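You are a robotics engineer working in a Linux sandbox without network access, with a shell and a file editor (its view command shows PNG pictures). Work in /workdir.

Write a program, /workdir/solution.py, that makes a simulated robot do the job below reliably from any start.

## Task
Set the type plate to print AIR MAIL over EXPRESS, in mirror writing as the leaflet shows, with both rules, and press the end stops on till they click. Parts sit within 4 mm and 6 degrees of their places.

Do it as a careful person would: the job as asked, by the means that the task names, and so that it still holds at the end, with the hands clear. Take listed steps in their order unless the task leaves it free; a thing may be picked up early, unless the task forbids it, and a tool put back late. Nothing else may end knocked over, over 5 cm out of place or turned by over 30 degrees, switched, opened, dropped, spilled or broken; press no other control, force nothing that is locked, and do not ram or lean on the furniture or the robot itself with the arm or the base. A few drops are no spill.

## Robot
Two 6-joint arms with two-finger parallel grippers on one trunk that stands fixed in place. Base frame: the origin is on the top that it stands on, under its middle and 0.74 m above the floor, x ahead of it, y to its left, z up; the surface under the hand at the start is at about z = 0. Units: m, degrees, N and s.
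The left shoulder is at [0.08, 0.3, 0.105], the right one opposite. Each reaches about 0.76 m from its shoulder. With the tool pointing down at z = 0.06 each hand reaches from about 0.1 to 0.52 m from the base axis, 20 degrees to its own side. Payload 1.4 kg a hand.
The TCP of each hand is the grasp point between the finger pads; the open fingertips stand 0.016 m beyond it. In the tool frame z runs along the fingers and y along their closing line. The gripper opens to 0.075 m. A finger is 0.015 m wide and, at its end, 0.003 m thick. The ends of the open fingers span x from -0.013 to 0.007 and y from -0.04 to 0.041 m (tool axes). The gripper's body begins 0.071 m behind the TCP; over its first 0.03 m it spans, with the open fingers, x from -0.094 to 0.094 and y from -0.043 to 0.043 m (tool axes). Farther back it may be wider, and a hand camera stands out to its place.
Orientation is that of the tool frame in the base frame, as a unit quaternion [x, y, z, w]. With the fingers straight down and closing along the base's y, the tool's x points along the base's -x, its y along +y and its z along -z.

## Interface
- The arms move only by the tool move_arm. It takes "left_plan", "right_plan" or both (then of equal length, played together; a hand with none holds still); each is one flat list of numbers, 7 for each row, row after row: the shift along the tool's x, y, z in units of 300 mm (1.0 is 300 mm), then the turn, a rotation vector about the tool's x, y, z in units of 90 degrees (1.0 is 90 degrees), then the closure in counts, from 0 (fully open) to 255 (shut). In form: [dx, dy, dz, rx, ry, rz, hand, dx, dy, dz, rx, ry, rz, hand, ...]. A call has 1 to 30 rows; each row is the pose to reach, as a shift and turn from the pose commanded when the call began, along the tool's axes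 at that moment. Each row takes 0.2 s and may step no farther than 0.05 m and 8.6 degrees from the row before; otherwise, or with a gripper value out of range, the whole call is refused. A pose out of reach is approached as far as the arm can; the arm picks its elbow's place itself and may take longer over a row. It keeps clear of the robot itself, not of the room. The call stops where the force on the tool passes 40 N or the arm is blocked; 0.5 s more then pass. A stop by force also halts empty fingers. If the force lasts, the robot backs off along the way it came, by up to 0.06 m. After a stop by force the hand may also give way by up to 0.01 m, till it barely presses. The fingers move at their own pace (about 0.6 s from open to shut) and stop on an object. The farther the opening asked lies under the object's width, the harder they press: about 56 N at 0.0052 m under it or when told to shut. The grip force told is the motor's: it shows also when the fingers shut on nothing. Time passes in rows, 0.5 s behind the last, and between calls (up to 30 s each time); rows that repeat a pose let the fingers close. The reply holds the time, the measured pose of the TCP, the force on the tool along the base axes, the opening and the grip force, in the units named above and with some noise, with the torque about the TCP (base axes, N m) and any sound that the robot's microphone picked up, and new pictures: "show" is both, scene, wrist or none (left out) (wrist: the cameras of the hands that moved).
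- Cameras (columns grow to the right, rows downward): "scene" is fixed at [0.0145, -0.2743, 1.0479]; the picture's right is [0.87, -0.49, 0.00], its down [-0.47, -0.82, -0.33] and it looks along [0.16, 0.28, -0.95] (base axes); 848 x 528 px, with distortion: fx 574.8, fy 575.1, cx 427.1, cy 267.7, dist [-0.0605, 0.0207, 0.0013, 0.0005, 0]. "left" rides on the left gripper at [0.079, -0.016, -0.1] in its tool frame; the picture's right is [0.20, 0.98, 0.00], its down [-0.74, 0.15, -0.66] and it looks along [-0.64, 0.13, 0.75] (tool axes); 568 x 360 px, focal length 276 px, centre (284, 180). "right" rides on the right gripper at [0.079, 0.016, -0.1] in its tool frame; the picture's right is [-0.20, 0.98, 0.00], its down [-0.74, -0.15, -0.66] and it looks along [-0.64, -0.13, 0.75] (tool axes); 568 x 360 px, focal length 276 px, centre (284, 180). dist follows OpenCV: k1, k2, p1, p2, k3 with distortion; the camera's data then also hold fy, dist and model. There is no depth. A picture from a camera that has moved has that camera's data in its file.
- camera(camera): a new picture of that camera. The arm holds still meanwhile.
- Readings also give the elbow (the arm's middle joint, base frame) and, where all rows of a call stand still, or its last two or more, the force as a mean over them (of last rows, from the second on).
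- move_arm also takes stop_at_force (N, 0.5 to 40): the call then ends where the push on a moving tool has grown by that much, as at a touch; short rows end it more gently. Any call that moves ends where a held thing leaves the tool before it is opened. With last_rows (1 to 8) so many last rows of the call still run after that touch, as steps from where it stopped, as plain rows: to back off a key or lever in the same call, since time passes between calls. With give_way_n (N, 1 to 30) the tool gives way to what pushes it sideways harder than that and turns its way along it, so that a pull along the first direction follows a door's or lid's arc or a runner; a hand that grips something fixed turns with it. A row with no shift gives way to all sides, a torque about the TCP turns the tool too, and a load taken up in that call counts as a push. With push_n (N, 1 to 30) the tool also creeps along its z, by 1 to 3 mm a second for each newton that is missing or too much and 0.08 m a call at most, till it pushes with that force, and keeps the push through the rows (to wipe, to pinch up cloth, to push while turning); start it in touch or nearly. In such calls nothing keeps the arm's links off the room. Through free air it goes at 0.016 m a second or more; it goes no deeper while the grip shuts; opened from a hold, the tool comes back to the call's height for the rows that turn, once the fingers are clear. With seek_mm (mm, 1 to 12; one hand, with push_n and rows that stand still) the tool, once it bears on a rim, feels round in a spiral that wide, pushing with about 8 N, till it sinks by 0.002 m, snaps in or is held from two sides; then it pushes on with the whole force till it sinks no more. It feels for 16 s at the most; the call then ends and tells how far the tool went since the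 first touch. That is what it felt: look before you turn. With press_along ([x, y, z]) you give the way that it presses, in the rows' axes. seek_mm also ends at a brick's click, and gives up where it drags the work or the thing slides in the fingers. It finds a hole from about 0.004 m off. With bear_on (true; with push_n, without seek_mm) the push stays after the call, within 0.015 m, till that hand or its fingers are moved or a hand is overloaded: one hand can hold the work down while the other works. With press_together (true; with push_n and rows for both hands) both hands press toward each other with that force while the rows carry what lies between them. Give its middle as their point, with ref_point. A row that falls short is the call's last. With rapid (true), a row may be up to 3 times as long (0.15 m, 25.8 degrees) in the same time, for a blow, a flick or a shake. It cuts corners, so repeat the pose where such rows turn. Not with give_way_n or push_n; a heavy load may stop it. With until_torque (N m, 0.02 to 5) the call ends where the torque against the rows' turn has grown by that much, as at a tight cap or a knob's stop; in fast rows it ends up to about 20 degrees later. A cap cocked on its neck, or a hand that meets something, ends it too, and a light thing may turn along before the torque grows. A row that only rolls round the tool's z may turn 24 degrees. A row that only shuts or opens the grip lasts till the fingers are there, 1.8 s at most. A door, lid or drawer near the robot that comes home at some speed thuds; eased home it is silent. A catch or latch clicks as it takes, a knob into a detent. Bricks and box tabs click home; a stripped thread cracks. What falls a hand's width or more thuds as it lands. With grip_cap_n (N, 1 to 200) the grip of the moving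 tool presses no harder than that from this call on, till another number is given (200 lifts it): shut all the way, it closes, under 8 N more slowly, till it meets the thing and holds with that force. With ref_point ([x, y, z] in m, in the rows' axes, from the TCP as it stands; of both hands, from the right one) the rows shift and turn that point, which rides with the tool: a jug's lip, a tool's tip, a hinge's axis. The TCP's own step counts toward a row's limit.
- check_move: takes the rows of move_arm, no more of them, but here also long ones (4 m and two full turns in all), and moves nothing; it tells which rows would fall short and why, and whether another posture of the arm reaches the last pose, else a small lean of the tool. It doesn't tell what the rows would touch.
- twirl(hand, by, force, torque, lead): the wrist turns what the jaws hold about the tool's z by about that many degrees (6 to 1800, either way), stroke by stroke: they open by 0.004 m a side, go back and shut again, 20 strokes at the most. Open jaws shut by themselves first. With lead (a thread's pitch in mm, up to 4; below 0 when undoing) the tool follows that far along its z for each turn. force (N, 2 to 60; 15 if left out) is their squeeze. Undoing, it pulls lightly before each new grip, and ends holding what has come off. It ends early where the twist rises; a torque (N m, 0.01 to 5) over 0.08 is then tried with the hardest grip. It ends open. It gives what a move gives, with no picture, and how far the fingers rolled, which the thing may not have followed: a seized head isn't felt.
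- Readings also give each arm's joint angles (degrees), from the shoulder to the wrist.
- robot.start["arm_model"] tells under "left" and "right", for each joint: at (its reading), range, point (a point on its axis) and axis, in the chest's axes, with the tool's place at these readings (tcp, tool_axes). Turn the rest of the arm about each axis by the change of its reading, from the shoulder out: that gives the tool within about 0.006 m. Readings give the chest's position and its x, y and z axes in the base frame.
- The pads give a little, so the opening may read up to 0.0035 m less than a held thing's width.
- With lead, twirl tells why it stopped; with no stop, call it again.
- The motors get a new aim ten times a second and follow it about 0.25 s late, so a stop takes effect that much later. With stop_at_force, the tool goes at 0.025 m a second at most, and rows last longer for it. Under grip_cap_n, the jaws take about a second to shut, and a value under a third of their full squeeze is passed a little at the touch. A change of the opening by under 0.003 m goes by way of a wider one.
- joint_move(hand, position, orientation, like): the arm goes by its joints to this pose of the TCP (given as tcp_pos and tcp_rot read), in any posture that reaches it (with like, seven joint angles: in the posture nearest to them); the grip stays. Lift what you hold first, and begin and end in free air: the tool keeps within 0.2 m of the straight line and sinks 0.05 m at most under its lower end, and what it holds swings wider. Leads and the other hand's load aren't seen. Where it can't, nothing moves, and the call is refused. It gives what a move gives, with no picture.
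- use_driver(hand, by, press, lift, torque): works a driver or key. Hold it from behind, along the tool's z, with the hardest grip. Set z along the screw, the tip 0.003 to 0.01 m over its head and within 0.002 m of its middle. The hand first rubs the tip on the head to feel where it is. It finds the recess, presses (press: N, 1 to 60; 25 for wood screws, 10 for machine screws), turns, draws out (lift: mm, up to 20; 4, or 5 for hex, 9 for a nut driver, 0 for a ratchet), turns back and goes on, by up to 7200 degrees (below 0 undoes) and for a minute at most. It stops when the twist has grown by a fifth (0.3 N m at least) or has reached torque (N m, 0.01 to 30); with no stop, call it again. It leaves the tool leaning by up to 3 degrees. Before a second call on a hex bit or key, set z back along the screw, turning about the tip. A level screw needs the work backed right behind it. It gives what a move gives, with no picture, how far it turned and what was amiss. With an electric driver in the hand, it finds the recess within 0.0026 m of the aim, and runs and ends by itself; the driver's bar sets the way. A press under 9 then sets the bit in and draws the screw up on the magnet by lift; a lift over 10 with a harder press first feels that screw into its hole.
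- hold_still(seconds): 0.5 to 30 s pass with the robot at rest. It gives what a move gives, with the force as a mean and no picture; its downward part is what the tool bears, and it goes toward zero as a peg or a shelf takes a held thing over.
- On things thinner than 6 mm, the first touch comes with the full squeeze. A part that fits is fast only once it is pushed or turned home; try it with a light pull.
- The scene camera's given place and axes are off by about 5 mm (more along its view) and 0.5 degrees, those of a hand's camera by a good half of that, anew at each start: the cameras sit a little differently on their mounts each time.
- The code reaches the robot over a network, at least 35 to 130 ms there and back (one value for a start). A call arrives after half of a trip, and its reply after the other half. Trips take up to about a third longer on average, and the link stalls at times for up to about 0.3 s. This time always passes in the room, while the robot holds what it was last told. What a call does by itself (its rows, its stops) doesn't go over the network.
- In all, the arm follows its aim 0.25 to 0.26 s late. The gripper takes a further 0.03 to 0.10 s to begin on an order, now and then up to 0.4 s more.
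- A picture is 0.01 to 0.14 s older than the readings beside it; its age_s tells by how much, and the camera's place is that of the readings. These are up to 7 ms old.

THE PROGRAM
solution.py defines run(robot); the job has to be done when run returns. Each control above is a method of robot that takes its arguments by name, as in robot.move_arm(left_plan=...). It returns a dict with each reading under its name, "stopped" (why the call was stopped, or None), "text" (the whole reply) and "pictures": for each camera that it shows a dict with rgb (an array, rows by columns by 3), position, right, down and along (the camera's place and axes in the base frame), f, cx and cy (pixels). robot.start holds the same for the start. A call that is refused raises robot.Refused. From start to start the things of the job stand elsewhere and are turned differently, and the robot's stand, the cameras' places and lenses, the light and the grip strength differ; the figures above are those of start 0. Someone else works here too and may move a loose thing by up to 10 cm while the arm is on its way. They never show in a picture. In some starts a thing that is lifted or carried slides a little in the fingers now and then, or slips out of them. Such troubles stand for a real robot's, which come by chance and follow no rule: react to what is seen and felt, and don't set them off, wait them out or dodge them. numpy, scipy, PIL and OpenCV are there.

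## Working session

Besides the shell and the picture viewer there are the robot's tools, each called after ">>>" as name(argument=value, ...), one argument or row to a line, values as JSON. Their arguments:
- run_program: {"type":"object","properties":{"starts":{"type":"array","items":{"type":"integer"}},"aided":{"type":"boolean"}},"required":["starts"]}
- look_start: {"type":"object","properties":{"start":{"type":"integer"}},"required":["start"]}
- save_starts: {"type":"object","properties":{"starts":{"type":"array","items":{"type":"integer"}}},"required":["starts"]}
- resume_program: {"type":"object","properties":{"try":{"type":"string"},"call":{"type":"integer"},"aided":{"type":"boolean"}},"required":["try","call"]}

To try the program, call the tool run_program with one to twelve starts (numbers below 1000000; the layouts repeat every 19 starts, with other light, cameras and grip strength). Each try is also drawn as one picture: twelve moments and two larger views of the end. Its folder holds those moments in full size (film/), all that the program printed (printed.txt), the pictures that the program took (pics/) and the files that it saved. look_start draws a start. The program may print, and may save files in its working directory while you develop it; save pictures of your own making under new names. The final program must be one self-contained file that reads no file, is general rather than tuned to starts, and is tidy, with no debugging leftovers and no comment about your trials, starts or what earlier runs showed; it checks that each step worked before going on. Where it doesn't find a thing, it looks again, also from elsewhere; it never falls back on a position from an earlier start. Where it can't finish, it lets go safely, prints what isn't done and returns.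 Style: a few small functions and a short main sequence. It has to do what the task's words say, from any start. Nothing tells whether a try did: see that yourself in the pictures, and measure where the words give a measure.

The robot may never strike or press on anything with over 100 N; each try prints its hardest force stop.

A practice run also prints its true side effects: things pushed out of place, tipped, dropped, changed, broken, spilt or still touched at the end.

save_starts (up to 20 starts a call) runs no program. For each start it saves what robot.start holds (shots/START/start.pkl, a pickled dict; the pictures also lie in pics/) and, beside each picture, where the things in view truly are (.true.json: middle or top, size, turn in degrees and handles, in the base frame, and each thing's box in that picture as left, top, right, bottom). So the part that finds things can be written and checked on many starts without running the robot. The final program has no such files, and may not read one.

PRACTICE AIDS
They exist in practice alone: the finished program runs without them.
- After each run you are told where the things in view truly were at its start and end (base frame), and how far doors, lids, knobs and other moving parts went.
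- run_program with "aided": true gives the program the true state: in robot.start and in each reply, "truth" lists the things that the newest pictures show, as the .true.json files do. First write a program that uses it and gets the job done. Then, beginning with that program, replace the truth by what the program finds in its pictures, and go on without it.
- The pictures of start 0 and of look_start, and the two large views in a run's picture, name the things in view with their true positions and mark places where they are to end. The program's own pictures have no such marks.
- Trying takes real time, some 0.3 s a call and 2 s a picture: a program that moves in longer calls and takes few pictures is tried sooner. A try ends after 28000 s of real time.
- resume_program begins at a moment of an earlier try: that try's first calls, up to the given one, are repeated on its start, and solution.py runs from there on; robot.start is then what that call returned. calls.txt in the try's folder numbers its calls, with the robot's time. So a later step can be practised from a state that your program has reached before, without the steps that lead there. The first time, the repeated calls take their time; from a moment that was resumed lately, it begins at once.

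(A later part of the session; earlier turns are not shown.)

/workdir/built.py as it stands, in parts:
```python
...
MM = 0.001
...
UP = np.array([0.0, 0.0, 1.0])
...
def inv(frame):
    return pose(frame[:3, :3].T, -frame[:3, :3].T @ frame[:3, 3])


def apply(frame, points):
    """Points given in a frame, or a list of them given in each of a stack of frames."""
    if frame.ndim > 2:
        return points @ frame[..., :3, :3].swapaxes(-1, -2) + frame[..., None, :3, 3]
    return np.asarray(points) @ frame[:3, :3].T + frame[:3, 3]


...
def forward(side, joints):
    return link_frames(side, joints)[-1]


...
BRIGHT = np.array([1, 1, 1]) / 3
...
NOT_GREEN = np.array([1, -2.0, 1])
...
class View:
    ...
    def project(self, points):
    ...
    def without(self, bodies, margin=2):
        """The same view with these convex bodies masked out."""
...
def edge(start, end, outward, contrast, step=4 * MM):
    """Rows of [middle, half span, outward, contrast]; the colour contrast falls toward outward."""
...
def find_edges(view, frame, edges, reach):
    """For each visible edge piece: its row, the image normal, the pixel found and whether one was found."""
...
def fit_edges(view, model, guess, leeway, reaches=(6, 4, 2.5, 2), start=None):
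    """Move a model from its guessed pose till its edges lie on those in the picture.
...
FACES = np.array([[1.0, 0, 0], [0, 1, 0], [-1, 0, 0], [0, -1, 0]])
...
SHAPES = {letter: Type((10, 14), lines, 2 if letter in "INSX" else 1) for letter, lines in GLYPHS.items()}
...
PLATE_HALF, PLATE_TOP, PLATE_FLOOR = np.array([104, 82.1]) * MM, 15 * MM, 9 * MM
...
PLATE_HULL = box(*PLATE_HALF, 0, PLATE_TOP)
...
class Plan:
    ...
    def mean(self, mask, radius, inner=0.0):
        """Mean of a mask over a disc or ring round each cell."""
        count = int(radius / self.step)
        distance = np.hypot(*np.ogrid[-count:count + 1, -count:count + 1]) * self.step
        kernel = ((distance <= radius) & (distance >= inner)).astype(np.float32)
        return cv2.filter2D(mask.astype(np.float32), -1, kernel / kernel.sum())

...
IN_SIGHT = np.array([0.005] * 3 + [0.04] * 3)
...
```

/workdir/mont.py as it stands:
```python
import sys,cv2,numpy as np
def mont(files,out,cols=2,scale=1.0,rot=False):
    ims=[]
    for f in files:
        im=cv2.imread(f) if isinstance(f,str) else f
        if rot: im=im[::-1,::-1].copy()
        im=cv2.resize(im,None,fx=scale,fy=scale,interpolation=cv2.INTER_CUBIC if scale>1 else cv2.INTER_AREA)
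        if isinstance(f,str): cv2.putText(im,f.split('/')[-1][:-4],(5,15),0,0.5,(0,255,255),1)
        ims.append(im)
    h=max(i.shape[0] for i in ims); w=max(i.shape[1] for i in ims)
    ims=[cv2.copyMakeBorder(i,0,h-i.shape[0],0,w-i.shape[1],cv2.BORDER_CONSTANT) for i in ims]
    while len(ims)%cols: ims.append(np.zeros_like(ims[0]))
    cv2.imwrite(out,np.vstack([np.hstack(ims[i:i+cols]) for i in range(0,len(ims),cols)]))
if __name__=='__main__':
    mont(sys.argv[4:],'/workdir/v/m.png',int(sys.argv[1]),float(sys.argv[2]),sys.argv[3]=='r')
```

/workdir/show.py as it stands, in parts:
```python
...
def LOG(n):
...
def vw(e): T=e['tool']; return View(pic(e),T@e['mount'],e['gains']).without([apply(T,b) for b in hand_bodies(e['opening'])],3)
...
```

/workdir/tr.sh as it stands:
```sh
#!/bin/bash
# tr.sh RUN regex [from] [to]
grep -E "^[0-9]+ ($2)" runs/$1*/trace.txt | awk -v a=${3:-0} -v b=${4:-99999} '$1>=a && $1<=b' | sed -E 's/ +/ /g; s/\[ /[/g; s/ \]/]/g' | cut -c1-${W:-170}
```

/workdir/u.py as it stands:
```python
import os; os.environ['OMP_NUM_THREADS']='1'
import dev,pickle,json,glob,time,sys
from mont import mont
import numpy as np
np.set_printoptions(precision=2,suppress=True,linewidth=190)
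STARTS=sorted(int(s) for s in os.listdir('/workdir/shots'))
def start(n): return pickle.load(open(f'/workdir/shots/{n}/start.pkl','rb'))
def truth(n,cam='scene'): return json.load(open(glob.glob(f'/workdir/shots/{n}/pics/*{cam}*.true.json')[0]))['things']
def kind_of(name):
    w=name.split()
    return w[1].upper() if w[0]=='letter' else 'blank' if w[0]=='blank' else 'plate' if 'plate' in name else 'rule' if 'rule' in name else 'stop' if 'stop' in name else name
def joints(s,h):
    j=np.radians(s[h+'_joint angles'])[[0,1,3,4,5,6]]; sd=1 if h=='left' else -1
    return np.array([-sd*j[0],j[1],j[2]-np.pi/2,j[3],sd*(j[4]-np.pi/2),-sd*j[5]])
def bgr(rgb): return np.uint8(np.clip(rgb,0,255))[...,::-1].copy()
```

```bash
cd /workdir && cat runs/018_start0/printed.txt; echo; cat runs/018_start5/printed.txt | tail -20; W=190 ./tr.sh 018_start0 "plate|move|sunk|set|stop|aim" | head -90
```

```text
rule: the plate is not where it was
rule: the plate is not where it was
rule: the plate is not where it was
rule: the plate is not where it was
rule: the plate is not where it was
rule: the plate is not where it was
rule: the plate is not where it was
rule: the plate is not where it was
Not set: rule, stop, stop

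  File "solution.py", line 1565, in run
    while steps and job.place(*steps[0]):
                    ~~~~~~~~~^^^^^^^^^^^
  File "solution.py", line 1557, in place
    self.recover(move.arm)
    ~~~~~~~~~~~~^^^^^^^^^^
  File "solution.py", line 1531, in recover
    arm.put_down(frames.reshape(-1, 4, 4)[cost.argmin()])
    ~~~~~~~~~~~~^^^^^^^^^^^^^^^^^^^^^^^^^^^^^^^^^^^^^^^^^
  File "solution.py", line 1366, in put_down
    self.travel(raised(spot @ inv(self.hold), HOVER))
    ~~~~~~~~~~~^^^^^^^^^^^^^^^^^^^^^^^^^^^^^^^^^^^^^^
  File "solution.py", line 1230, in travel
    self.check(self.send(path, rest=2 * look, look=look), "the way is blocked")
    ~~~~~~~~~~^^^^^^^^^^^^^^^^^^^^^^^^^^^^^^^^^^^^^^^^^^^^^^^^^^^^^^^^^^^^^^^^^
  File "solution.py", line 1218, in check
    raise Setback(trouble)
<run_path>.Setback: the way is blocked
4 plate L t=22.5 175 0.99 0.98 [6.4 3. -1. -0.2 0.1 -0.8]
6 plate L t=24.4 188 0.99 0.99 [-0.8 -0.3 0.3 -0. -0. -0.1]
8 plate L t=27.3 125 1.00 1.00 [0.3 0.4 0.5 -0.3 -0.2 0.1]
9 move rule cost 0.01 left (0.371,0.179,-16) lean 15 w 10 spot None
16 plate L t=40.6 111 1.00 1.00 [0.6 -1.5 0.4 -0.3 -0.3 -0.2]
18 plate L t=42.1 117 0.99 0.98 [0.1 -0.5 -0.4 -0.1 -0.2 0.]
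19 aim L t=42.1 [0.7 0.1 2.5 0.2 0.1 -0.2]
21 plate L t=43.8 112 0.98 0.95 [0.1 -0.6 0.3 -0.1 -0.2 0.]
22 aim L t=43.8 [0.4 -0.2 0.9 0.1 0.3 -0.1]
24 plate L t=46.0 117 0.99 0.97 [0.9 -0.3 -0.8 -0.1 -0.1 -0.1]
25 sunk L t=46.0 [-1.4 -0.4 3. 0.1 0.1 0.1] [0.7, 0.9, 6.9]
26 plate L t=50.5 117 0.99 0.96 [0.7 -0.2 0.1 -0.2 0. -0.1]
27 set L t=50.5 rule(0.373,0.006,-90) 90 0.86 [-0.8 -0.1 -0.6 0. -0. 0.1]
28 move rule cost 0.01 right (0.447,-0.183,-87) lean 15 w 10 spot None
30 plate R t=66.9 116 0.68 0.63 [18.8 5.7 -4.8 -0.7 -4.3 0.5]
32 plate R t=69.2 87 0.69 0.64 [2.8 2.2 -0. -1.9 2. 1.2]
34 plate R t=72.2 94 0.53 0.21 [-0.1 7. 0.8 -0.8 0.6 -0.3]
37 move rule cost 0.08 right (0.446,-0.183,-86) lean 15 w 10 spot None
39 plate R t=87.9 129 0.76 0.68 [-0.9 -1.4 1.3 -0.8 1. -0.4]
41 plate R t=89.8 87 0.67 0.59 [-0.8 0.2 -0.8 -1.5 1.6 0.3]
43 plate R t=92.8 94 0.53 0.22 [0. 5.7 0.2 -0.5 0. -0.2]
46 move rule cost 0.08 right (0.445,-0.183,-86) lean 15 w 10 spot None
48 plate R t=108.5 127 0.76 0.67 [-0.2 -1.5 0.4 -0.4 0.5 -0.5]
50 plate R t=110.4 92 0.71 0.65 [-0.3 0.4 -0.4 -1.2 1.3 0.1]
52 plate R t=113.3 97 0.54 0.23 [0.1 6.4 -0.1 -0. -0.2 -0.6]
55 move rule cost 0.08 right (0.447,-0.183,-86) lean 15 w 10 spot None
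57 plate R t=129.0 127 0.76 0.67 [-1.3 -1.3 0.4 -0. 0.1 -0.6]
59 plate R t=130.9 87 0.67 0.61 [-0. 0.3 -0.9 -1.1 1.2 0.2]
61 plate R t=133.8 97 0.54 0.25 [-0.4 6.4 -0.1 0.2 -0.4 -0.7]
64 move rule cost 0.07 right (0.447,-0.183,-86) lean 15 w 10 spot None
66 plate R t=149.7 125 0.75 0.67 [-1.3 -1.4 0.5 0.1 -0.1 -0.7]
68 plate R t=151.6 88 0.67 0.59 [-1.1 -0.4 -1.1 -1. 1. 0.5]
70 plate R t=154.5 94 0.53 0.22 [-1. 5.7 0.2 0.4 -0.4 -0.6]
73 move rule cost 0.06 right (0.445,-0.183,-86) lean 15 w 10 spot None
75 plate R t=170.3 127 0.76 0.67 [-1.4 -1. 0.5 0.2 -0.2 -0.9]
77 plate R t=172.2 90 0.68 0.60 [-0.5 -0.4 -0.9 -1. 1.1 0.4]
79 plate R t=175.1 98 0.52 0.22 [-0.9 5.4 0.1 0.4 -0.4 -0.6]
82 move rule cost 0.07 right (0.447,-0.183,-86) lean 15 w 10 spot None
84 plate R t=191.2 127 0.76 0.67 [-1.5 -1.1 0.4 0.3 -0.3 -0.8]
86 plate R t=193.1 90 0.68 0.60 [-0.8 -0.7 -0.8 -1. 1. 0.5]
88 plate R t=196.0 100 0.53 0.24 [-1.4 5.2 0.1 0.4 -0.3 -0.6]
91 move rule cost 0.05 right (0.447,-0.183,-87) lean 15 w 10 spot None
93 plate R t=211.9 126 0.75 0.67 [-1.5 -0.9 0.4 0.3 -0.3 -0.8]
95 plate R t=213.8 90 0.69 0.61 [-0.6 -0.3 -0.9 -0.9 1. 0.4]
97 plate R t=216.7 100 0.53 0.22 [-1.2 5.5 0.3 0.3 -0.6 -0.5]
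```

```bash
cd /workdir && python3 show.py 018_start0 3 1 None 30 32 34 && W=220 ./tr.sh 018_start5 "plate|move|sunk|set|stop|aim|grasp" | head -120
```

```text
4 plate R t=22.8 160 0.99 0.98 [17.6 -5.4 -5.2 -2.8 -3.6 3.5]
6 plate R t=25.1 124 0.97 0.92 [0.6 0.7 1.6 -0.3 0.3 -0.]
8 plate R t=28.0 183 1.00 1.00 [0.5 0.2 0.4 0. -0.1 -0.1]
9 move rule cost 0.01 left (0.434,0.262,-80) lean 15 w 10 spot None
11 plate L t=43.4 149 1.00 1.00 [-31.3 -4.2 -7.5 -2.7 6.1 0.1]
13 plate L t=45.8 181 0.96 0.94 [-1.4 1.8 3.1 -0.2 0. -0.]
15 plate L t=48.9 124 0.98 0.98 [-0.2 -0.1 1.3 -0.3 0.1 0.]
19 grasp L t=56.4 [-0.2 0. 0.6 0. -0. 0.]
22 plate L t=62.9 105 0.95 0.91 [1. -0.6 0.4 -0.2 0.1 -0.2]
24 plate L t=64.4 110 0.96 0.95 [0.4 -0.3 -0.5 -0.2 0. -0.]
25 aim L t=64.4 [0.2 -0.1 2.8 0.3 -0.3 -0.1]
27 plate L t=66.2 105 0.95 0.91 [-0.2 0.2 -0.1 -0.1 0. 0.]
28 aim L t=66.2 [-1.2 0.4 1. 0.4 0.2 0.4]
30 plate L t=67.5 109 0.95 0.88 [-0.9 0.5 0.1 -0. -0.2 0.2]
31 aim L t=67.5 [0.5 -0.5 -3.1 -0.4 0.7 -0.1]
33 plate L t=68.7 108 0.96 0.87 [0. 0.1 0.1 -0.1 -0.1 0.1]
34 aim L t=68.7 [0.6 -0.6 -3.9 -0.3 0.3 -0.1]
36 plate L t=70.0 108 0.96 0.88 [-0.1 0.3 0. -0. -0. -0.]
37 aim L t=70.0 [0.2 -0.4 -3.4 -0.2 0.2 0.]
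39 plate L t=71.3 108 0.95 0.88 [0.7 0.1 -0.2 -0.1 0.1 -0.]
40 aim L t=71.3 [-0.9 -0.2 -1.6 -0.2 0.4 0.1]
42 plate L t=72.6 104 0.94 0.86 [-1.1 0. -0.1 -0.1 0. 0.1]
43 aim L t=72.6 [0.7 0.4 3. 0.4 -0.2 0.]
45 plate L t=74.8 104 0.95 0.86 [-0.4 -0.2 -0.1 -0. -0.1 0.1]
46 sunk L t=74.8 [0.9 1.4 8.7 0.7 -0.4 0.] [0.2, -1.3, 8.4]
48 plate L t=77.6 109 0.94 0.88 [0.4 0.1 0.2 -0.1 -0. -0.]
49 aim L t=77.6 [-1.1 -0.7 1.3 0. -0. 0.]
51 plate L t=79.1 108 0.96 0.89 [-0.1 -0.4 0.1 -0. -0. -0.]
52 aim L t=79.1 [0.2 1.2 6.1 0.6 -0.5 0.2]
54 plate L t=81.8 111 0.95 0.89 [1.3 -0.7 -0.1 -0.1 0.1 -0.2]
55 aim L t=81.8 [-1.7 1.1 4.9 0.2 -0.3 0.2]
57 plate L t=83.1 109 0.95 0.91 [0.3 -0.6 0.1 -0.2 0.1 0.1]
58 aim L t=83.1 [-0.5 1.3 2.9 0.4 -0.3 0.2]
60 plate L t=84.8 109 0.96 0.88 [-0. -0.2 -0.1 0.1 -0. -0.1]
61 aim L t=84.8 [0.4 -1.5 0.3 -0.4 0.3 -0.1]
63 plate L t=86.0 110 0.96 0.88 [0.6 0.1 -0.2 -0.1 0.1 0.]
64 aim L t=86.0 [-0.4 -1.4 0.1 0. -0. -0.]
66 plate L t=87.3 110 0.96 0.88 [-0.4 0.3 -0.1 -0.1 0. 0.1]
67 aim L t=87.3 [-0.2 -1.5 -0. 0.1 0.1 -0.2]
69 plate L t=88.6 110 0.96 0.85 [-0.4 0.4 0.1 -0. 0.1 0.1]
70 aim L t=88.6 [-0.3 -1.3 -0. -0.1 0.1 -0.2]
72 plate L t=89.9 106 0.95 0.85 [-0.6 0.2 0. -0.1 -0. 0.1]
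73 aim L t=89.9 [0.4 0. 0.2 0. 0.1 -0.1]
75 plate L t=92.4 107 0.96 0.87 [0.1 -0.3 -0.3 -0.1 -0. -0.]
76 sunk L t=92.4 [-1. -0.2 2.5 0.1 -0.5 0.3] [-0.5, 2.0, 6.9]
77 plate L t=96.7 108 0.97 0.89 [0.1 0. -0.1 -0.1 0.1 -0.1]
78 set L t=96.7 rule(0.385,-0.004,-90) 87 0.83 [-0.9 0.5 -0.7 0.2 -0.1 0.]
79 move rule cost 0.01 right (0.413,-0.329,157) lean 15 w 10 spot None
83 grasp R t=111.9 [-0.3 0. -1.2 0. 0. -0.]
86 plate R t=120.3 79 0.89 0.88 [-3.6 -0.4 0.1 0. 0.4 0.6]
88 plate R t=121.8 80 0.94 0.90 [-0.6 -0.6 0.5 -0.1 0.2 0.2]
89 aim R t=121.8 [-0.3 0.5 1.3 -0.1 0. 0.]
91 plate R t=123.3 75 1.00 1.00 [-0.2 -0.2 -0.1 0. 0.2 0.1]
92 aim R t=123.3 [-2.4 0.9 1.5 0.1 0.3 -0.1]
94 plate R t=124.5 76 1.00 1.00 [0.1 -0.1 -0. 0.1 0.1 0.1]
95 aim R t=124.5 [-3. 1. 1.3 0.1 0.4 -0.1]
97 plate R t=125.8 75 0.99 0.99 [0.2 0.7 0.1 0.1 0.1 -0.1]
98 aim R t=125.8 [-2.6 0.8 1.4 0.2 0.6 0.1]
100 plate R t=127.1 78 1.00 1.00 [-0.2 0. -0.5 0.1 -0. -0.1]
101 aim R t=127.1 [-2.3 0.6 1.5 0.5 0.5 0.2]
103 plate R t=128.4 78 1.00 1.00 [0.1 0.3 -0.2 0.1 -0. -0.]
104 aim R t=128.4 [-2.2 0.5 1.4 0.5 0.5 0.2]
106 plate R t=129.7 76 1.00 1.00 [0.5 0.7 -0.1 0.1 -0. -0.1]
107 aim R t=129.7 [-2. 0.3 1.4 0.2 0.5 0.1]
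109 plate R t=131.9 76 1.00 1.00 [-0.5 0. -0.6 0.1 -0. 0.]
110 sunk R t=131.9 [-2.1 0.4 10.6 0.3 0.7 0.] [0.6, 0.2, 13.1]
112 plate R t=134.8 79 0.95 0.67 [-0.9 -0.1 0.4 0. 0.3 0.1]
113 aim R t=134.8 [2.4 -1.4 -4.1 -0.6 -1.1 -0.2]
115 plate R t=136.1 77 0.93 0.88 [0. -0.1 0.3 -0.1 0.1 -0.]
116 aim R t=136.1 [1.1 0.2 -1.7 -0.1 -0.5 0.1]
118 plate R t=137.6 79 1.00 1.00 [-0.5 -0.2 0.2 -0. 0.1 0.]
119 aim R t=137.6 [-1. 1.9 4.8 0.5 0.5 0.1]
121 plate R t=138.9 76 1.00 1.00 [-1.5 -0.5 -0.2 0. -0.1 0.]
122 aim R t=138.9 [1. 1.1 1.3 0.3 0.6 0.1]
124 plate R t=140.2 75 0.99 0.99 [-1. -0.3 -0.1 0.1 -0.1 0.1]
125 aim R t=140.2 [0.4 0.7 1.6 -0. 0.4 -0.4]
127 plate R t=141.4 75 0.99 0.99 [0.8 -0.5 0.2 0.1 0.1 0.2]
128 aim R t=141.4 [-0.8 1. 1.7 -0.1 0. -0.4]
130 plate R t=142.7 74 1.00 1.00 [0.1 -0.3 0.2 -0. 0.1 0.]
131 aim R t=142.7 [-1. 1.6 0.9 0.2 -0. -0.1]
133 plate R t=144.0 74 1.00 1.00 [-0.3 -0.2 -0. -0. 0.1 0.]
134 aim R t=144.0 [-0.9 1.5 0.8 0.2 0. -0.1]
136 plate R t=146.3 74 1.00 1.00 [-0.4 -0.2 -0.4 -0. 0.1 0.1]
137 sunk R t=146.3 [-1.1 1.3 10. 0.7 0.3 -0.] [0.4, -1.4, 13.6]
139 plate R t=149.1 80 0.92 0.82 [-0.7 0.6 0.4 -0. 0.2 -0.1]
140 aim R t=149.1 [-0.3 -2.4 -2.8 -0.6 -0.5 0.4]
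142 plate R t=150.4 80 0.92 0.82 [-0.9 0. -0.3 0.1 -0.1 -0.1]
143 aim R t=150.4 [0.5 -1.7 -1.3 -0.4 -0.2 0.4]
145 plate R t=151.9 80 0.99 0.88 [0.5 1.1 -0.1 0.1 0. -0.1]
146 aim R t=151.9 [-2.1 0.1 5.8 0.3 0.8 -0.]
148 plate R t=154.6 87 0.96 0.86 [-0.6 0.4 0.1 -0. 0.1 -0.1]
149 aim R t=154.6 [-1.7 0.5 5.3 0.5 1. -0.1]
151 plate R t=156.4 76 0.99 0.99 [-0.3 -0.1 0. 0. 0. 0.]
152 aim R t=156.4 [1.5 -0.1 1.5 -0.3 -0.1 0.1]
154 plate R t=157.6 76 1.00 1.00 [-1.3 -0.8 0.1 0. -0.1 0.2]
155 aim R t=157.6 [1.2 -0.4 0.9 -0.3 -0. 0.1]
157 plate R t=158.9 74 0.97 0.97 [0.3 -0.1 -0.1 0.2 0.1 0.1]
158 aim R t=158.9 [0.5 -0.8 1.1 -0.3 -0.1 -0.2]
160 plate R t=160.2 74 0.97 0.97 [-0.2 0.1 -0.1 0.2 0.1 0.]
161 aim R t=160.2 [0.5 -0.7 0.9 -0.3 -0.1 -0.2]
163 plate R t=162.4 70 0.95 0.95 [-0.2 0.3 -0.4 0.2 0.1 -0.]
164 sunk R t=162.4 [1.4 -1. 2.3 -0.2 -0.4 -0.1] [-0.4, -0.9, 9.0]
165 plate R t=166.1 85 0.98 0.92 [-1.1 -0.5 0.6 -0.1 0.1 -0.]
166 set R t=166.1 rule(0.248,-0.006,-90) 85 0.81 [0.5 -0. -0.6 -0.4 -0.1 0.]
167 move stop cost 0.01 left (0.316,0.464,0) lean 15 w 20 spot None
171 grasp L t=180.6 [0.3 0. -1.1 0. 0.2 0.]
174 plate L t=188.0 27 0.63 0.58 [-1.9 -0.1 -1.1 0.1 0.3 0.5]
176 plate L t=189.5 25 0.54 0.40 [-1.1 -0.2 -0.3 0.1 0. -0.5]
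177 aim L t=189.5 [0.9 -1.4 2. -0. -0.1 0.6]
179 plate L t=190.9 27 0.56 0.36 [0.1 -0.5 -0.3 -0.1 0.1 -0.5]
180 aim L t=190.9 [-1. 0.4 0.4 -0. -0. 0.5]
182 plate L t=192.2 23 0.48 0.24 [0.7 0.2 -0.2 -0.1 0.1 0.2]
186 move stop cost 0.01 left (0.436,0.134,-30) lean 15 w 20 spot None
190 grasp L t=220.7 [-0.5 0. 0.2 0. 0.2 0.]
193 plate L t=226.7 25 0.56 0.47 [-0.4 -0.6 -0.7 -0.2 0.1 0.4]
195 plate L t=228.2 27 0.59 0.49 [-0.2 -0.9 -0.3 0.1 0.2 -0.5]
196 aim L t=228.2 [-0.5 -0.6 4. 0.2 -0.4 0.5]
198 plate L t=229.5 26 0.54 0.37 [0.4 -0.7 -0.1 -0.1 0. -0.4]
199 aim L t=229.5 [-0.6 -0.6 -0.1 -0.1 0. 0.4]
201 plate L t=231.0 27 0.55 0.35 [-0.7 -0.5 -0.3 -0.2 0. -0.4]
```

View /workdir/v/m.png

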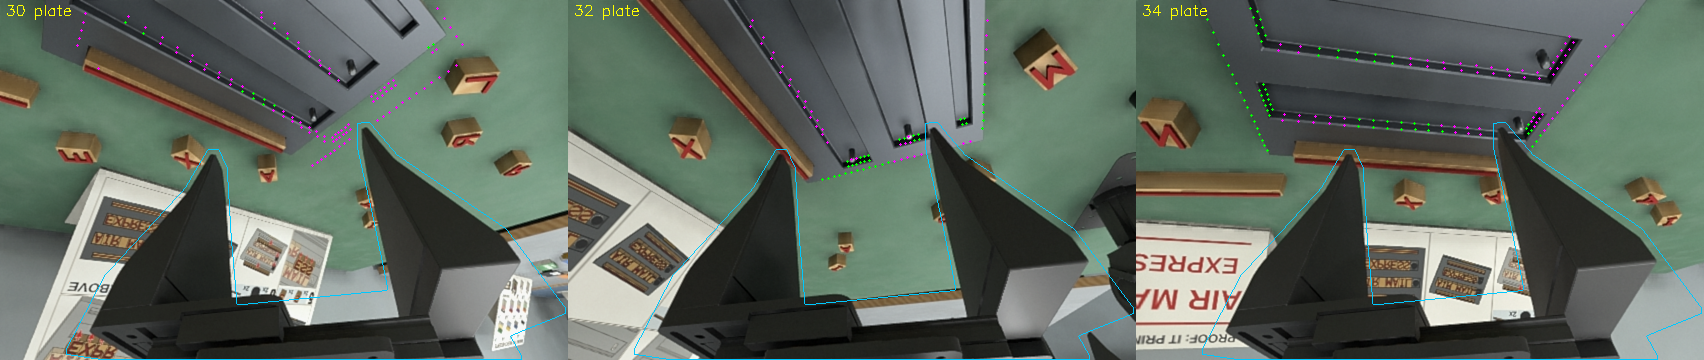

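```bash
cd /workdir && W=300 ./tr.sh 018_start5 "plate|move|sunk|set|stop|aim|grasp|held" 200 | head -70; python3 show.py 018_start5 3 1 None 174 179 182 -182 171 -176
```

```text
200 held L t=231.0 [9] 0.60 [0.9 -0.2 1.1 0. -0. -0.]
201 plate L t=231.0 27 0.55 0.35 [-0.7 -0.5 -0.3 -0.2 0. -0.4]
202 aim L t=231.0 [1.5 1.4 0.7 0.3 -0.1 0.5]
203 held L t=232.3 [6] 0.40 [0.9 -0.6 1. 0. 0. 0.]
204 plate L t=232.3 26 0.53 0.32 [-0.4 0.5 0.1 -0.3 0.1 0.3]
205 aim L t=232.3 [1. 0.5 -0.2 0.4 -0.3 -0.6]
206 held L t=233.6 [6] 0.40 [0.9 -0.2 1.1 0. -0. -0.]
207 plate L t=233.6 28 0.56 0.35 [-0.5 1. 0.3 -0.2 -0.2 0.4]
208 aim L t=233.6 [1.5 1. 0.1 0.2 0.1 -0.7]
209 held L t=234.8 [6] 0.40 [0.8 -0.3 1.1 0. -0. 0.]
210 plate L t=234.8 25 0.51 0.29 [-1.9 -0.1 0.3 -0.2 -0.2 0.3]
212 held L t=241.3 [15, 0, 15, 0, 0, 0, 0] 1.00 [0.8 -0.4 1. 0. 0.1 -0.]
214 move stop cost 0.01 left (0.392,0.180,-0) lean 15 w 20 spot None
218 grasp L t=263.7 [0.5 0. -0. 0. 0.2 0.]
219 held L t=266.8 [15, 15, 0, 0, 0, 0, 3] 1.00 [0.7 -0.4 0.9 0. 0.1 -0.]
220 held L t=271.1 [15, 0, 15, 0, 6, 0, 0] 1.00 [0.6 -0.3 0.8 0. 0. -0.]
221 plate L t=271.1 27 0.63 0.58 [0.1 -1.4 -0.4 -0.2 0.1 0.1]
222 held L t=272.6 [11, 11, 4, 0, 6, 0, 7] 0.73 [0.7 -0.5 0.9 0. 0. -0.]
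223 plate L t=272.6 19 0.43 0.30 [-2.1 -2.1 -0.1 -0.2 -0.2 -1.4]
225 held L t=275.7 [15, 15, 15, 0, 0, 0, 0] 1.00 [0.7 -0.4 0.8 0. 0.1 -0.]
227 move stop cost 0.01 left (0.434,0.132,-60) lean 15 w 20 spot None
231 grasp L t=299.1 [0. 0. -2. 0. -0.1 0.]
232 held L t=302.2 [16, 16, 16, 0, 0, 0, 16] 1.00 [0.2 -0.4 0.3 0. 0. -0.]
233 held L t=304.5 [15, 15, 15, 0, 4, 0, 0] 0.94 [0.2 -0.6 0.3 -0. -0. -0.]
234 plate L t=304.5 25 0.58 0.50 [-0.7 -0.5 -0.6 0. 0.1 0.5]
235 held L t=306.0 [10, 9, 6, 0, 4, 0, 0] 0.62 [0.2 -0.7 0.3 0. -0. -0.]
236 plate L t=306.0 22 0.49 0.38 [-0. -0. -0.4 0.1 0.2 -0.3]
237 aim L t=306.0 [-1.8 -2.4 2.5 -0.3 -0.2 0.4]
238 held L t=307.3 [10, 10, 8, 0, 6, 0, 7] 0.62 [0.2 -0.6 0.3 0. -0. 0.]
239 plate L t=307.3 26 0.55 0.40 [0.2 -0.8 -0.2 -0. -0.1 -0.3]
240 aim L t=307.3 [-1. -1.5 -0.5 -0.5 0.2 0.4]
241 held L t=308.8 [10] 0.62 [0.1 -0.6 0.2 0. 0. 0.]
242 plate L t=308.8 28 0.58 0.39 [0.1 -0.6 -0.3 -0.1 0.1 -0.2]
243 aim L t=308.8 [0.6 2.2 2. 0.5 -0.1 -0.1]
244 held L t=310.0 [9] 0.56 [0.3 -0.7 0.3 0. -0. -0.]
245 plate L t=310.0 25 0.51 0.32 [-0.7 0.2 0.1 -0.2 -0.1 -0.]
246 aim L t=310.0 [0.6 1.1 0.4 0.4 0.1 0.1]
247 held L t=311.3 [12] 0.75 [0.2 -0.7 0.3 0. -0. -0.]
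248 plate L t=311.3 28 0.57 0.38 [0.4 0.3 0.1 -0.3 0. 0.2]
249 aim L t=311.3 [0. 0.9 0.2 0.5 -0. -0.2]
250 held L t=312.5 [10] 0.62 [0.2 -0.7 0.3 0. -0. 0.]
251 plate L t=312.5 25 0.51 0.29 [-2.4 -0.1 0.2 -0.2 -0.3 0.]
253 held L t=318.9 [16, 16, 16, 0, 0, 0, 0] 1.00 [0.2 -0.4 0.3 0. 0. 0.]
255 move stop cost 0.01 left (0.392,0.182,-0) lean 15 w 20 spot None
259 grasp L t=341.3 [-0.1 0. -0.1 0. 0.1 0.]
260 held L t=344.5 [15, 15, 0, 0, 0, 0, 0] 1.00 [0.3 -0.2 0.4 0. 0. -0.]
261 held L t=348.7 [15, 15, 15, 0, 4, 0, 0] 1.00 [0.2 -0.3 0.3 0. 0. 0.]
262 plate L t=348.7 24 0.57 0.51 [-0.1 -1.2 -0.7 0. 0.2 0.]
263 held L t=350.2 [9, 9, 9, 0, 5, 0, 2] 0.60 [0.2 -0.5 0.4 0. 0. -0.]
264 plate L t=350.2 23 0.49 0.36 [-0.3 -0.5 0. 0.2 0. 0.1]
265 aim L t=350.2 [0.4 -0.9 1.7 -0.2 -0. -0.2]
266 held L t=351.7 [7] 0.47 [0.3 -0.6 0.3 0. -0. 0.]
267 plate L t=351.7 26 0.53 0.32 [0.6 0. -0.5 -0. 0.1 -0.2]
268 aim L t=351.7 [-0.2 -1. -0. -0.2 0. -0.1]
269 held L t=353.0 [6] 0.40 [0.4 -0.1 0.4 0. 0. -0.]
270 plate L t=353.0 24 0.50 0.27 [-0.4 -0.2 -0.3 -0.1 0. -0.1]
272 held L t=357.3 [15, 0, 15, 0, 0, 0, 0] 1.00 [0.3 -0.3 0.3 0. 0. -0.]
274 move stop cost 0.01 left (0.434,0.136,-60) lean 15 w 20 spot None
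278 grasp L t=380.8 [-0.3 0. -1.2 0. -0. 0.]
279 held L t=383.9 [16, 16, 0, 0, 0, 0, 16] 1.00 [0.4 -0.6 0.5 0. 0. -0.]
280 held L t=386.2 [16, 16, 16, 0, 2, 0, 0] 1.00 [0.3 -0.6 0.4 0. 0. -0.]
281 plate L t=386.2 25 0.57 0.51 [-0.7 -1.6 -0.6 -0.1 0.1 -0.4]
282 held L t=387.6 [11, 11, 4, 0, 4, 0, 4] 0.69 [0.3 -0.7 0.4 0. 0. -0.]
283 plate L t=387.6 29 0.60 0.51 [0.5 0.8 -0.1 -0. 0. 0.6]
284 aim L t=387.6 [-0.6 -1.4 4.9 0. -0.1 -0.8]
285 held L t=388.9 [10, 10, 7, 0, 4, 0, 5] 0.62 [0.3 -0.7 0.4 0. 0. -0.]
286 plate L t=388.9 25 0.52 0.34 [0.4 -0.1 -0. 0.1 0. 0.1]
287 aim L t=388.9 [1.2 -0.2 -1. 0.1 -0.2 -0.3]
288 held L t=390.5 [11] 0.69 [0.3 -0.7 0.4 0. -0. -0.]
289 plate L t=390.5 25 0.52 0.35 [-0.1 -0.6 -0.3 -0. 0.1 -0.3]
```

View /workdir/v/m.png

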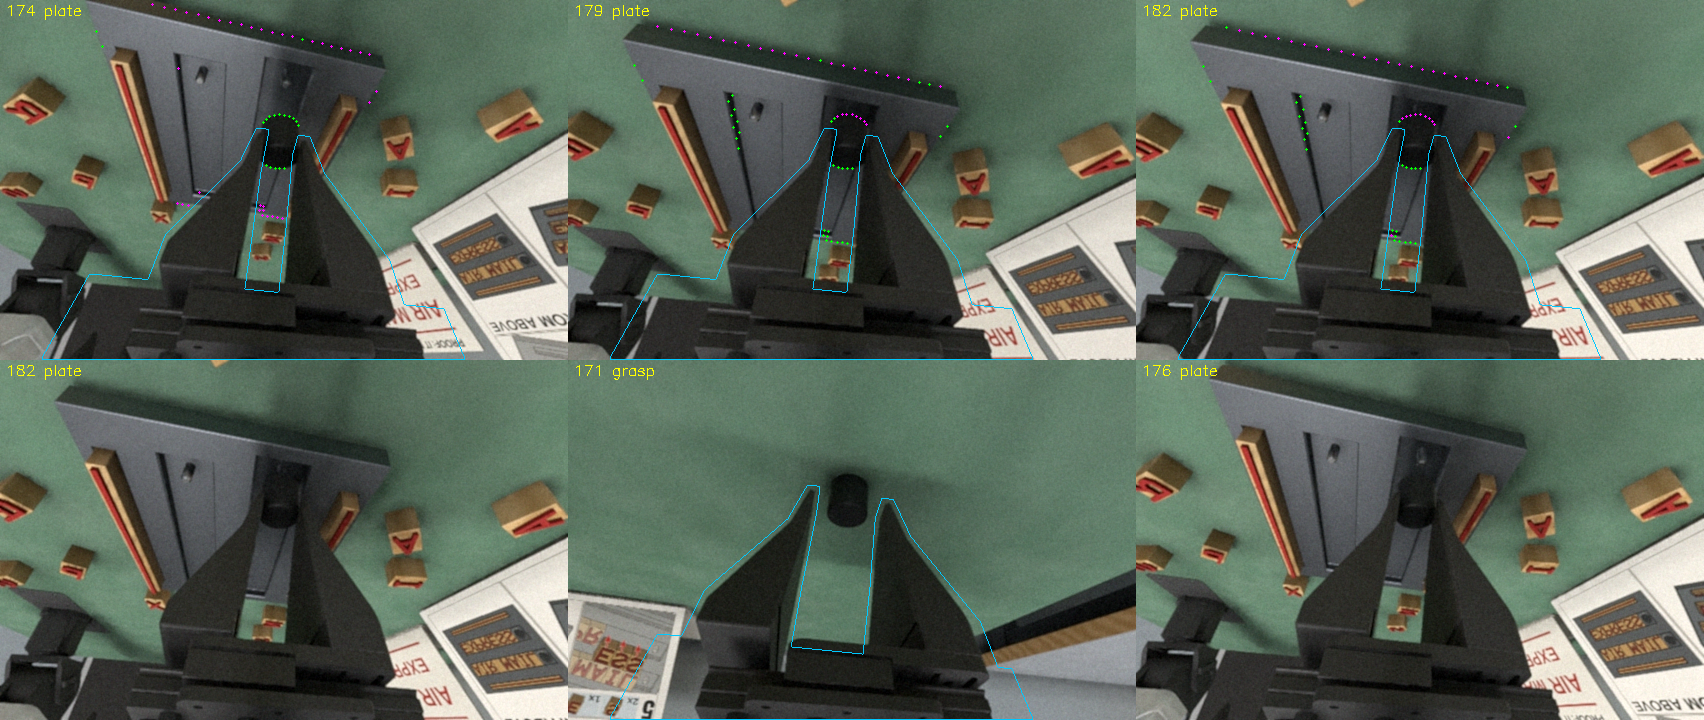

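```bash
cd /workdir && python3 show.py 018_start5 2 2.2 "(40,0,420,200)" 174 179 182 -182
```

```text
(no output)
```

View /workdir/v/m.png

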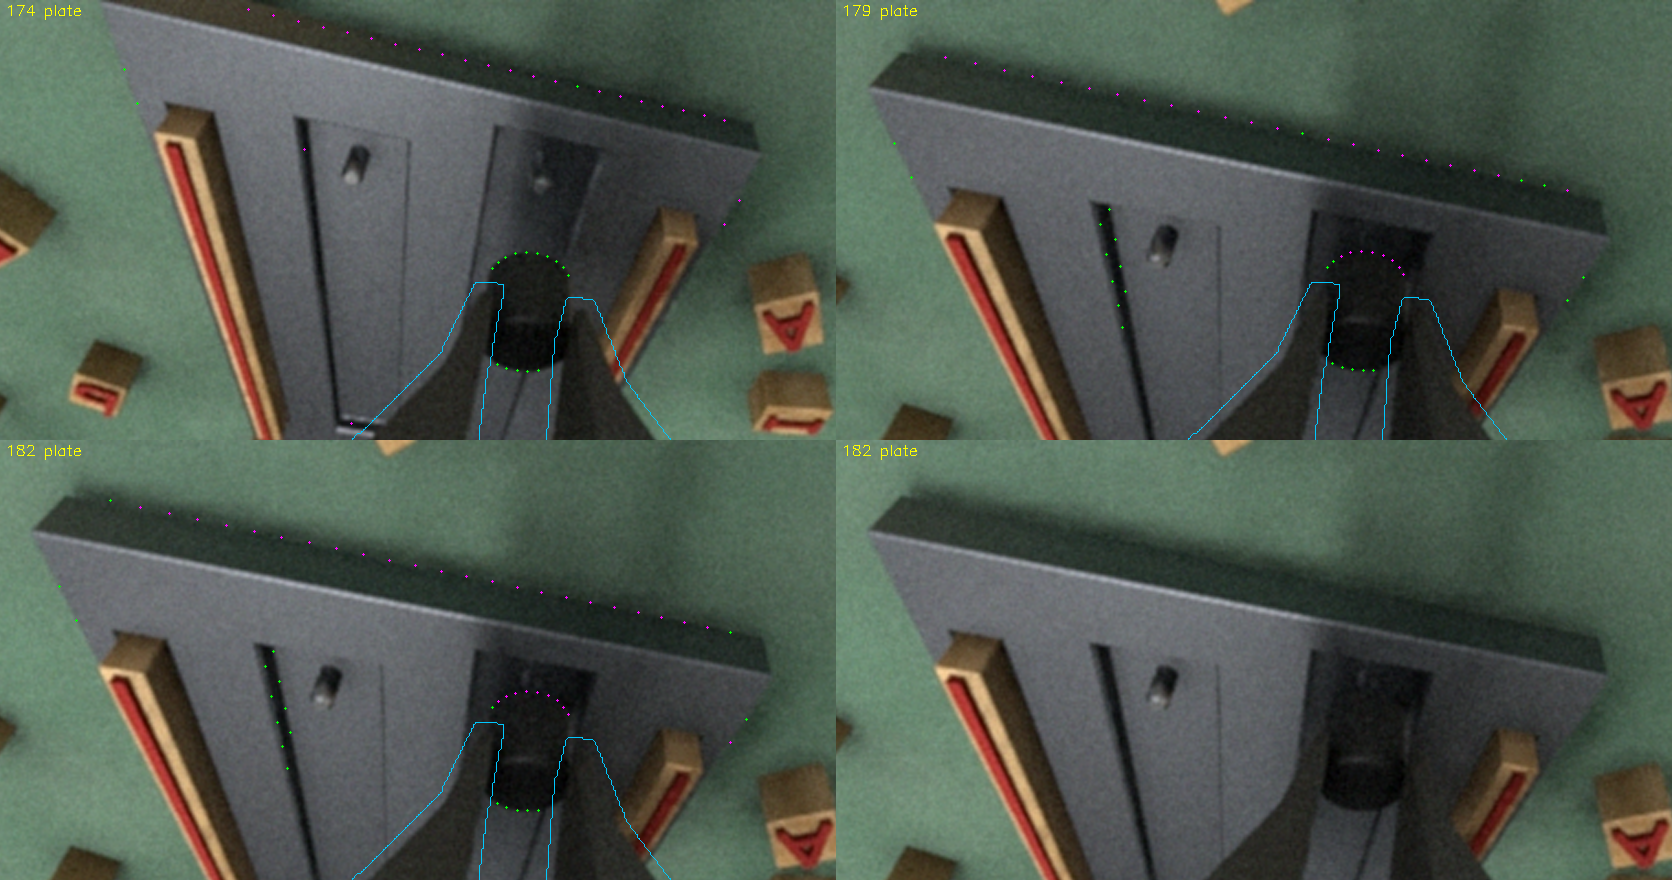

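```bash
cd /workdir && cat t24.py; cat u.py dev.py; ls runs
```

```text
from show import *
import collections
def cls(r):
    if r[9]==1 and r[10]<-1: return 'ink top' if r[2]>.021 else 'ink base'
    ax='x' if abs(r[6])>abs(r[7]) else 'y'
    if abs(r[9]-1/3)<.01: return 'bevel '+ax
    if abs(r[5])>0: return 'vertical'
    return ('foot ' if r[2]<.001 else 'far shoulder ')+ax
R=collections.defaultdict(list)
for n in sys.argv[1:]:
  for e in LOG(n):
    if e['tag']!='part': continue
    v=vw(e); k=e['kind']; G=e['frame']
    if k=='stop': continue
    f=fit_edges(v,SHAPES[k].edges,G,ON_TABLE,(8,4,3,2,2))
    ed,nn,t,ff=find_edges(v,f.frame,SHAPES[k].edges(apply(inv(f.frame),v.camera[:3,3])),2.5); r=((t-v.project(apply(f.frame,ed[:,:3])))*nn).sum(1)*np.linalg.norm(apply(f.frame,ed[:,:3])-v.camera[:3,3],axis=1)/276/MM
    for row,x,ok in zip(ed,r,ff): R[k=='rule',cls(row)].append(x if ok else np.nan)
for k in sorted(R): x=np.array(R[k]); print(k,len(x),f'found {np.isfinite(x).mean():.2f} median {np.nanmedian(x):.2f} sd {np.nanstd(x):.2f}')
import os; os.environ['OMP_NUM_THREADS']='1'
import dev,pickle,json,glob,time,sys
from mont import mont
import numpy as np
np.set_printoptions(precision=2,suppress=True,linewidth=190)
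STARTS=sorted(int(s) for s in os.listdir('/workdir/shots'))
def start(n): return pickle.load(open(f'/workdir/shots/{n}/start.pkl','rb'))
def truth(n,cam='scene'): return json.load(open(glob.glob(f'/workdir/shots/{n}/pics/*{cam}*.true.json')[0]))['things']
def kind_of(name):
    w=name.split()
    return w[1].upper() if w[0]=='letter' else 'blank' if w[0]=='blank' else 'plate' if 'plate' in name else 'rule' if 'rule' in name else 'stop' if 'stop' in name else name
def joints(s,h):
    j=np.radians(s[h+'_joint angles'])[[0,1,3,4,5,6]]; sd=1 if h=='left' else -1
    return np.array([-sd*j[0],j[1],j[2]-np.pi/2,j[3],sd*(j[4]-np.pi/2),-sd*j[5]])
def bgr(rgb): return np.uint8(np.clip(rgb,0,255))[...,::-1].copy()
import glob,pickle,json,sys
def load(upto='z'):
    code=''
    for f in sorted(glob.glob('/workdir/src/*.py')):
        if f.split('/')[-1][0]<=upto: code+=open(f).read().rstrip('\n')+'\n\n\n'
    return code.rstrip('\n')+'\n'
def module(upto='z'):
    open('/workdir/built.py','w').write(load(upto))
    sys.path.insert(0,'/workdir')
    import built
    return built
002_start1
003_start0
004_start0
006_start0
006_start10
006_start5
007_start5
008_start0
009_start0
010_start0
011_start0
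012_start6
013_start0
014_start0
015_start0
016_start0
017_start0
018_start0
018_start5
```

```bash
cd /workdir && cat > t27.py <<'E'
from show import *
import collections
R=collections.defaultdict(list)
def cand(eye,c,z,inset):
    rows=[]
    for i,o in enumerate(FACES):
        a,b=PLATE_HULL[i],PLATE_HULL[(i+1)%4]
        d=(eye-a)@o
        if d>0:
            r=edge(a+UP*z-o*inset,b+UP*z-o*inset,-UP,c,6*MM)[1:-1]
            s=eye-r[:,:3]; rows.append(r[(s@o)/(s**2).sum(1)>0.8])
    return np.vstack(rows+[np.zeros((0,12))])
for n in sys.argv[1:]:
  L=LOG(n); k=0
  for e in L:
    if not isinstance(e,dict) or e['tag']!='plate' or not e.get('file'): continue
    k+=1
    if k%2: continue
    v=vw(e)
    if 'H' in e: v=v.without([apply(e['tool']@e['H'],SHAPES[e['kind']].hull)])
    v=v.without([apply(e['plate']@F,SHAPES[kk].hull) for kk,F in e['set']])
    f=fit_edges(v,plate_edges,e['plate'],IN_SIGHT,(7,5,3,2))
    if f.hits<70 or f.share<.85: continue
    eye=apply(inv(f.frame),v.camera[:3,3])
    for name,ed in [('bright',cand(eye,BRIGHT,PLATE_TOP,0)),('ng',cand(eye,NOT_GREEN,PLATE_TOP,0)),('mix',cand(eye,BRIGHT+NOT_GREEN*.5,PLATE_TOP,0)),('foot ng',cand(eye,NOT_GREEN,0,0)),('foot dark',cand(eye,-BRIGHT,0,0)),('foot mix',cand(eye,-BRIGHT+NOT_GREEN,0,0))]:
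        if not len(ed): continue
        ed,nn,t,ff=find_edges(v,f.frame,ed,3); P=apply(f.frame,ed[:,:3]); 
        sl=((v.project(P-UP*MM)-v.project(P))*nn).sum(1)
        r=((t-v.project(P))*nn).sum(1)
        for x,s,ok in zip(r,sl,ff): R[name,n].append((x,x/s) if ok else (np.nan,np.nan))
for k in sorted(R): x=np.array(R[k]); print(k,len(x),f'found {np.isfinite(x[:,0]).mean():.2f} median px {np.nanmedian(x[:,0]):.2f} sd {np.nanstd(x[:,0]):.2f} mm down {np.nanmedian(x[:,1]):.2f}')
E
python3 t27.py 017 018_start0 018_start5 012 2>&1 | tail -30
```

```text
Traceback (most recent call last):
  File "/workdir/t27.py", line 14, in <module>
    L=LOG(n); k=0
  File "/workdir/show.py", line 10, in LOG
    d=rdir(n); f=open(d+'/log.pkl','rb'); L=[]
                 ~~~~^^^^^^^^^^^^^^^^^^^
FileNotFoundError: [Errno 2] No such file or directory: '/workdir/runs/012_start6/log.pkl'
```

```bash
cd /workdir && python3 t27.py 017 018_start0 018_start5 2>&1 | tail -30
```

```text
/workdir/t27.py:31: RuntimeWarning: All-NaN slice encountered
  for k in sorted(R): x=np.array(R[k]); print(k,len(x),f'found {np.isfinite(x[:,0]).mean():.2f} median px {np.nanmedian(x[:,0]):.2f} sd {np.nanstd(x[:,0]):.2f} mm down {np.nanmedian(x[:,1]):.2f}')
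numpy/lib/_nanfunctions_impl.py:2015: RuntimeWarning: Degrees of freedom <= 0 for slice.
  var = nanvar(a, axis=axis, dtype=dtype, out=out, ddof=ddof,
('bright', '017') 73 found 0.86 median px 0.51 sd 1.41 mm down 0.41
('bright', '018_start5') 40 found 0.38 median px -0.96 sd 0.64 mm down -0.99
('foot dark', '017') 40 found 0.55 median px 0.02 sd 0.67 mm down 0.02
('foot dark', '018_start5') 8 found 0.00 median px nan sd nan mm down nan
('foot mix', '017') 40 found 0.85 median px -0.03 sd 0.66 mm down -0.03
('foot mix', '018_start5') 8 found 0.25 median px 0.97 sd 0.91 mm down 1.25
('foot ng', '017') 40 found 0.33 median px -0.00 sd 0.14 mm down -0.00
('foot ng', '018_start5') 8 found 0.25 median px -0.04 sd 0.02 mm down -0.05
('mix', '017') 73 found 0.88 median px 0.52 sd 1.46 mm down 0.41
('mix', '018_start5') 40 found 0.40 median px -0.95 sd 0.84 mm down -0.97
('ng', '017') 73 found 0.05 median px -1.38 sd 1.71 mm down -1.17
('ng', '018_start5') 40 found 0.00 median px nan sd nan mm down nan
```

```bash
cd /workdir && ls runs/018_start5 | head; grep -n -E "^ *(7[0-9]|8[0-9])\b" runs/018_start5/calls.txt | cut -c1-260 | head -14; cat > t28.py <<'E'
from show import *
L=LOG('018_start5')
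for e in L[86:165]:
    if e['tag'] in('aim','sunk'): print(e['n'],e['tag'],np.degrees(e['joints']).round(2), (forward(-1,e['joints'])[:3,3]*1000).round(1))
E
python3 t28.py
```

```text
calls.txt
film
film.png
log.pkl
pics
printed.txt
solution.py
trace.txt
70:70 137.6 s move_arm
71:71 138.9 s move_arm
72:72 140.2 s move_arm
73:73 141.4 s move_arm
74:74 142.7 s move_arm
75:75 144.0 s move_arm
76:76 146.3 s move_arm
77:77 147.7 s move_arm
78:78 149.1 s move_arm
79:79 150.4 s move_arm
80:80 151.9 s move_arm
81:81 153.4 s move_arm
82:82 154.6 s move_arm
83:83 156.4 s move_arm
89 aim [ 52.88  11.23  14.53  56.07  10.35 -39.89] [251.  -44.2  66.5]
92 aim [ 52.97  12.09  17.84  51.44  10.33 -39.71] [251.3 -42.8  47.9]
95 aim [ 53.04  12.    18.02  51.24  10.24 -39.76] [251.2 -42.8  47.6]
98 aim [ 52.93  11.77  18.28  51.04  10.25 -40.01] [251.7 -43.4  47.7]
101 aim [ 53.12  11.66  18.54  50.8    9.88 -39.88] [251.4 -43.6  47.2]
104 aim [ 53.07  11.67  18.52  50.84   9.86 -39.92] [251.6 -43.9  47.2]
107 aim [ 52.83  11.87  18.22  51.21  10.09 -39.83] [252.  -44.5  47.4]
110 sunk [ 52.9   11.59  18.75  50.56  10.07 -39.74] [251.8 -44.1  46.7]
113 aim [ 52.73  11.67  15.21  55.88  10.08 -39.76] [250.3 -47.6  61.3]
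116 aim [ 52.63  11.23  15.22  55.64  10.17 -40.12] [251.6 -46.7  63.5]
119 aim [ 52.62  11.29  18.06  51.58  10.24 -40.09] [252.8 -45.   51.2]
122 aim [ 52.74  11.44  18.78  50.91  10.2  -40.04] [251.5 -45.6  47.3]
125 aim [ 52.88  11.76  18.32  51.23  10.26 -39.41] [250.8 -44.4  47.6]
128 aim [ 52.98  11.99  17.88  51.74  10.1  -39.53] [250.8 -44.3  48.3]
131 aim [ 53.05  11.99  18.03  51.52   9.91 -39.85] [251.3 -44.3  47.6]
134 aim [ 53.04  11.96  18.12  51.44   9.95 -39.85] [251.1 -44.4  47.4]
137 sunk [ 53.25  11.54  18.75  50.75   9.69 -39.8 ] [250.7 -44.3  46.9]
140 aim [ 53.1   11.54  15.09  55.77  10.41 -40.13] [248.9 -44.8  62.5]
143 aim [ 53.12  11.29  15.18  55.6   10.23 -39.99] [249.4 -44.7  63.4]
146 aim [ 52.93  11.16  18.18  51.31  10.16 -39.6 ] [251.5 -43.6  51.3]
149 aim [ 52.82  10.31  15.04  55.34  10.2  -39.63] [252.  -43.8  69.1]
152 aim [ 52.71  11.98  17.93  52.01  10.15 -39.96] [251.4 -46.3  48.1]
155 aim [ 52.95  12.1   17.93  51.86  10.18 -39.92] [250.5 -45.   47.5]
158 aim [ 53.12  11.88  18.24  51.59   9.99 -39.46] [249.6 -45.   47.3]
161 aim [ 53.13  11.94  18.23  51.55   9.94 -39.48] [249.9 -45.   47.1]
164 sunk [ 53.22  12.07  19.86  49.44   9.57 -39.4 ] [250.1 -45.5  39.5]
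```

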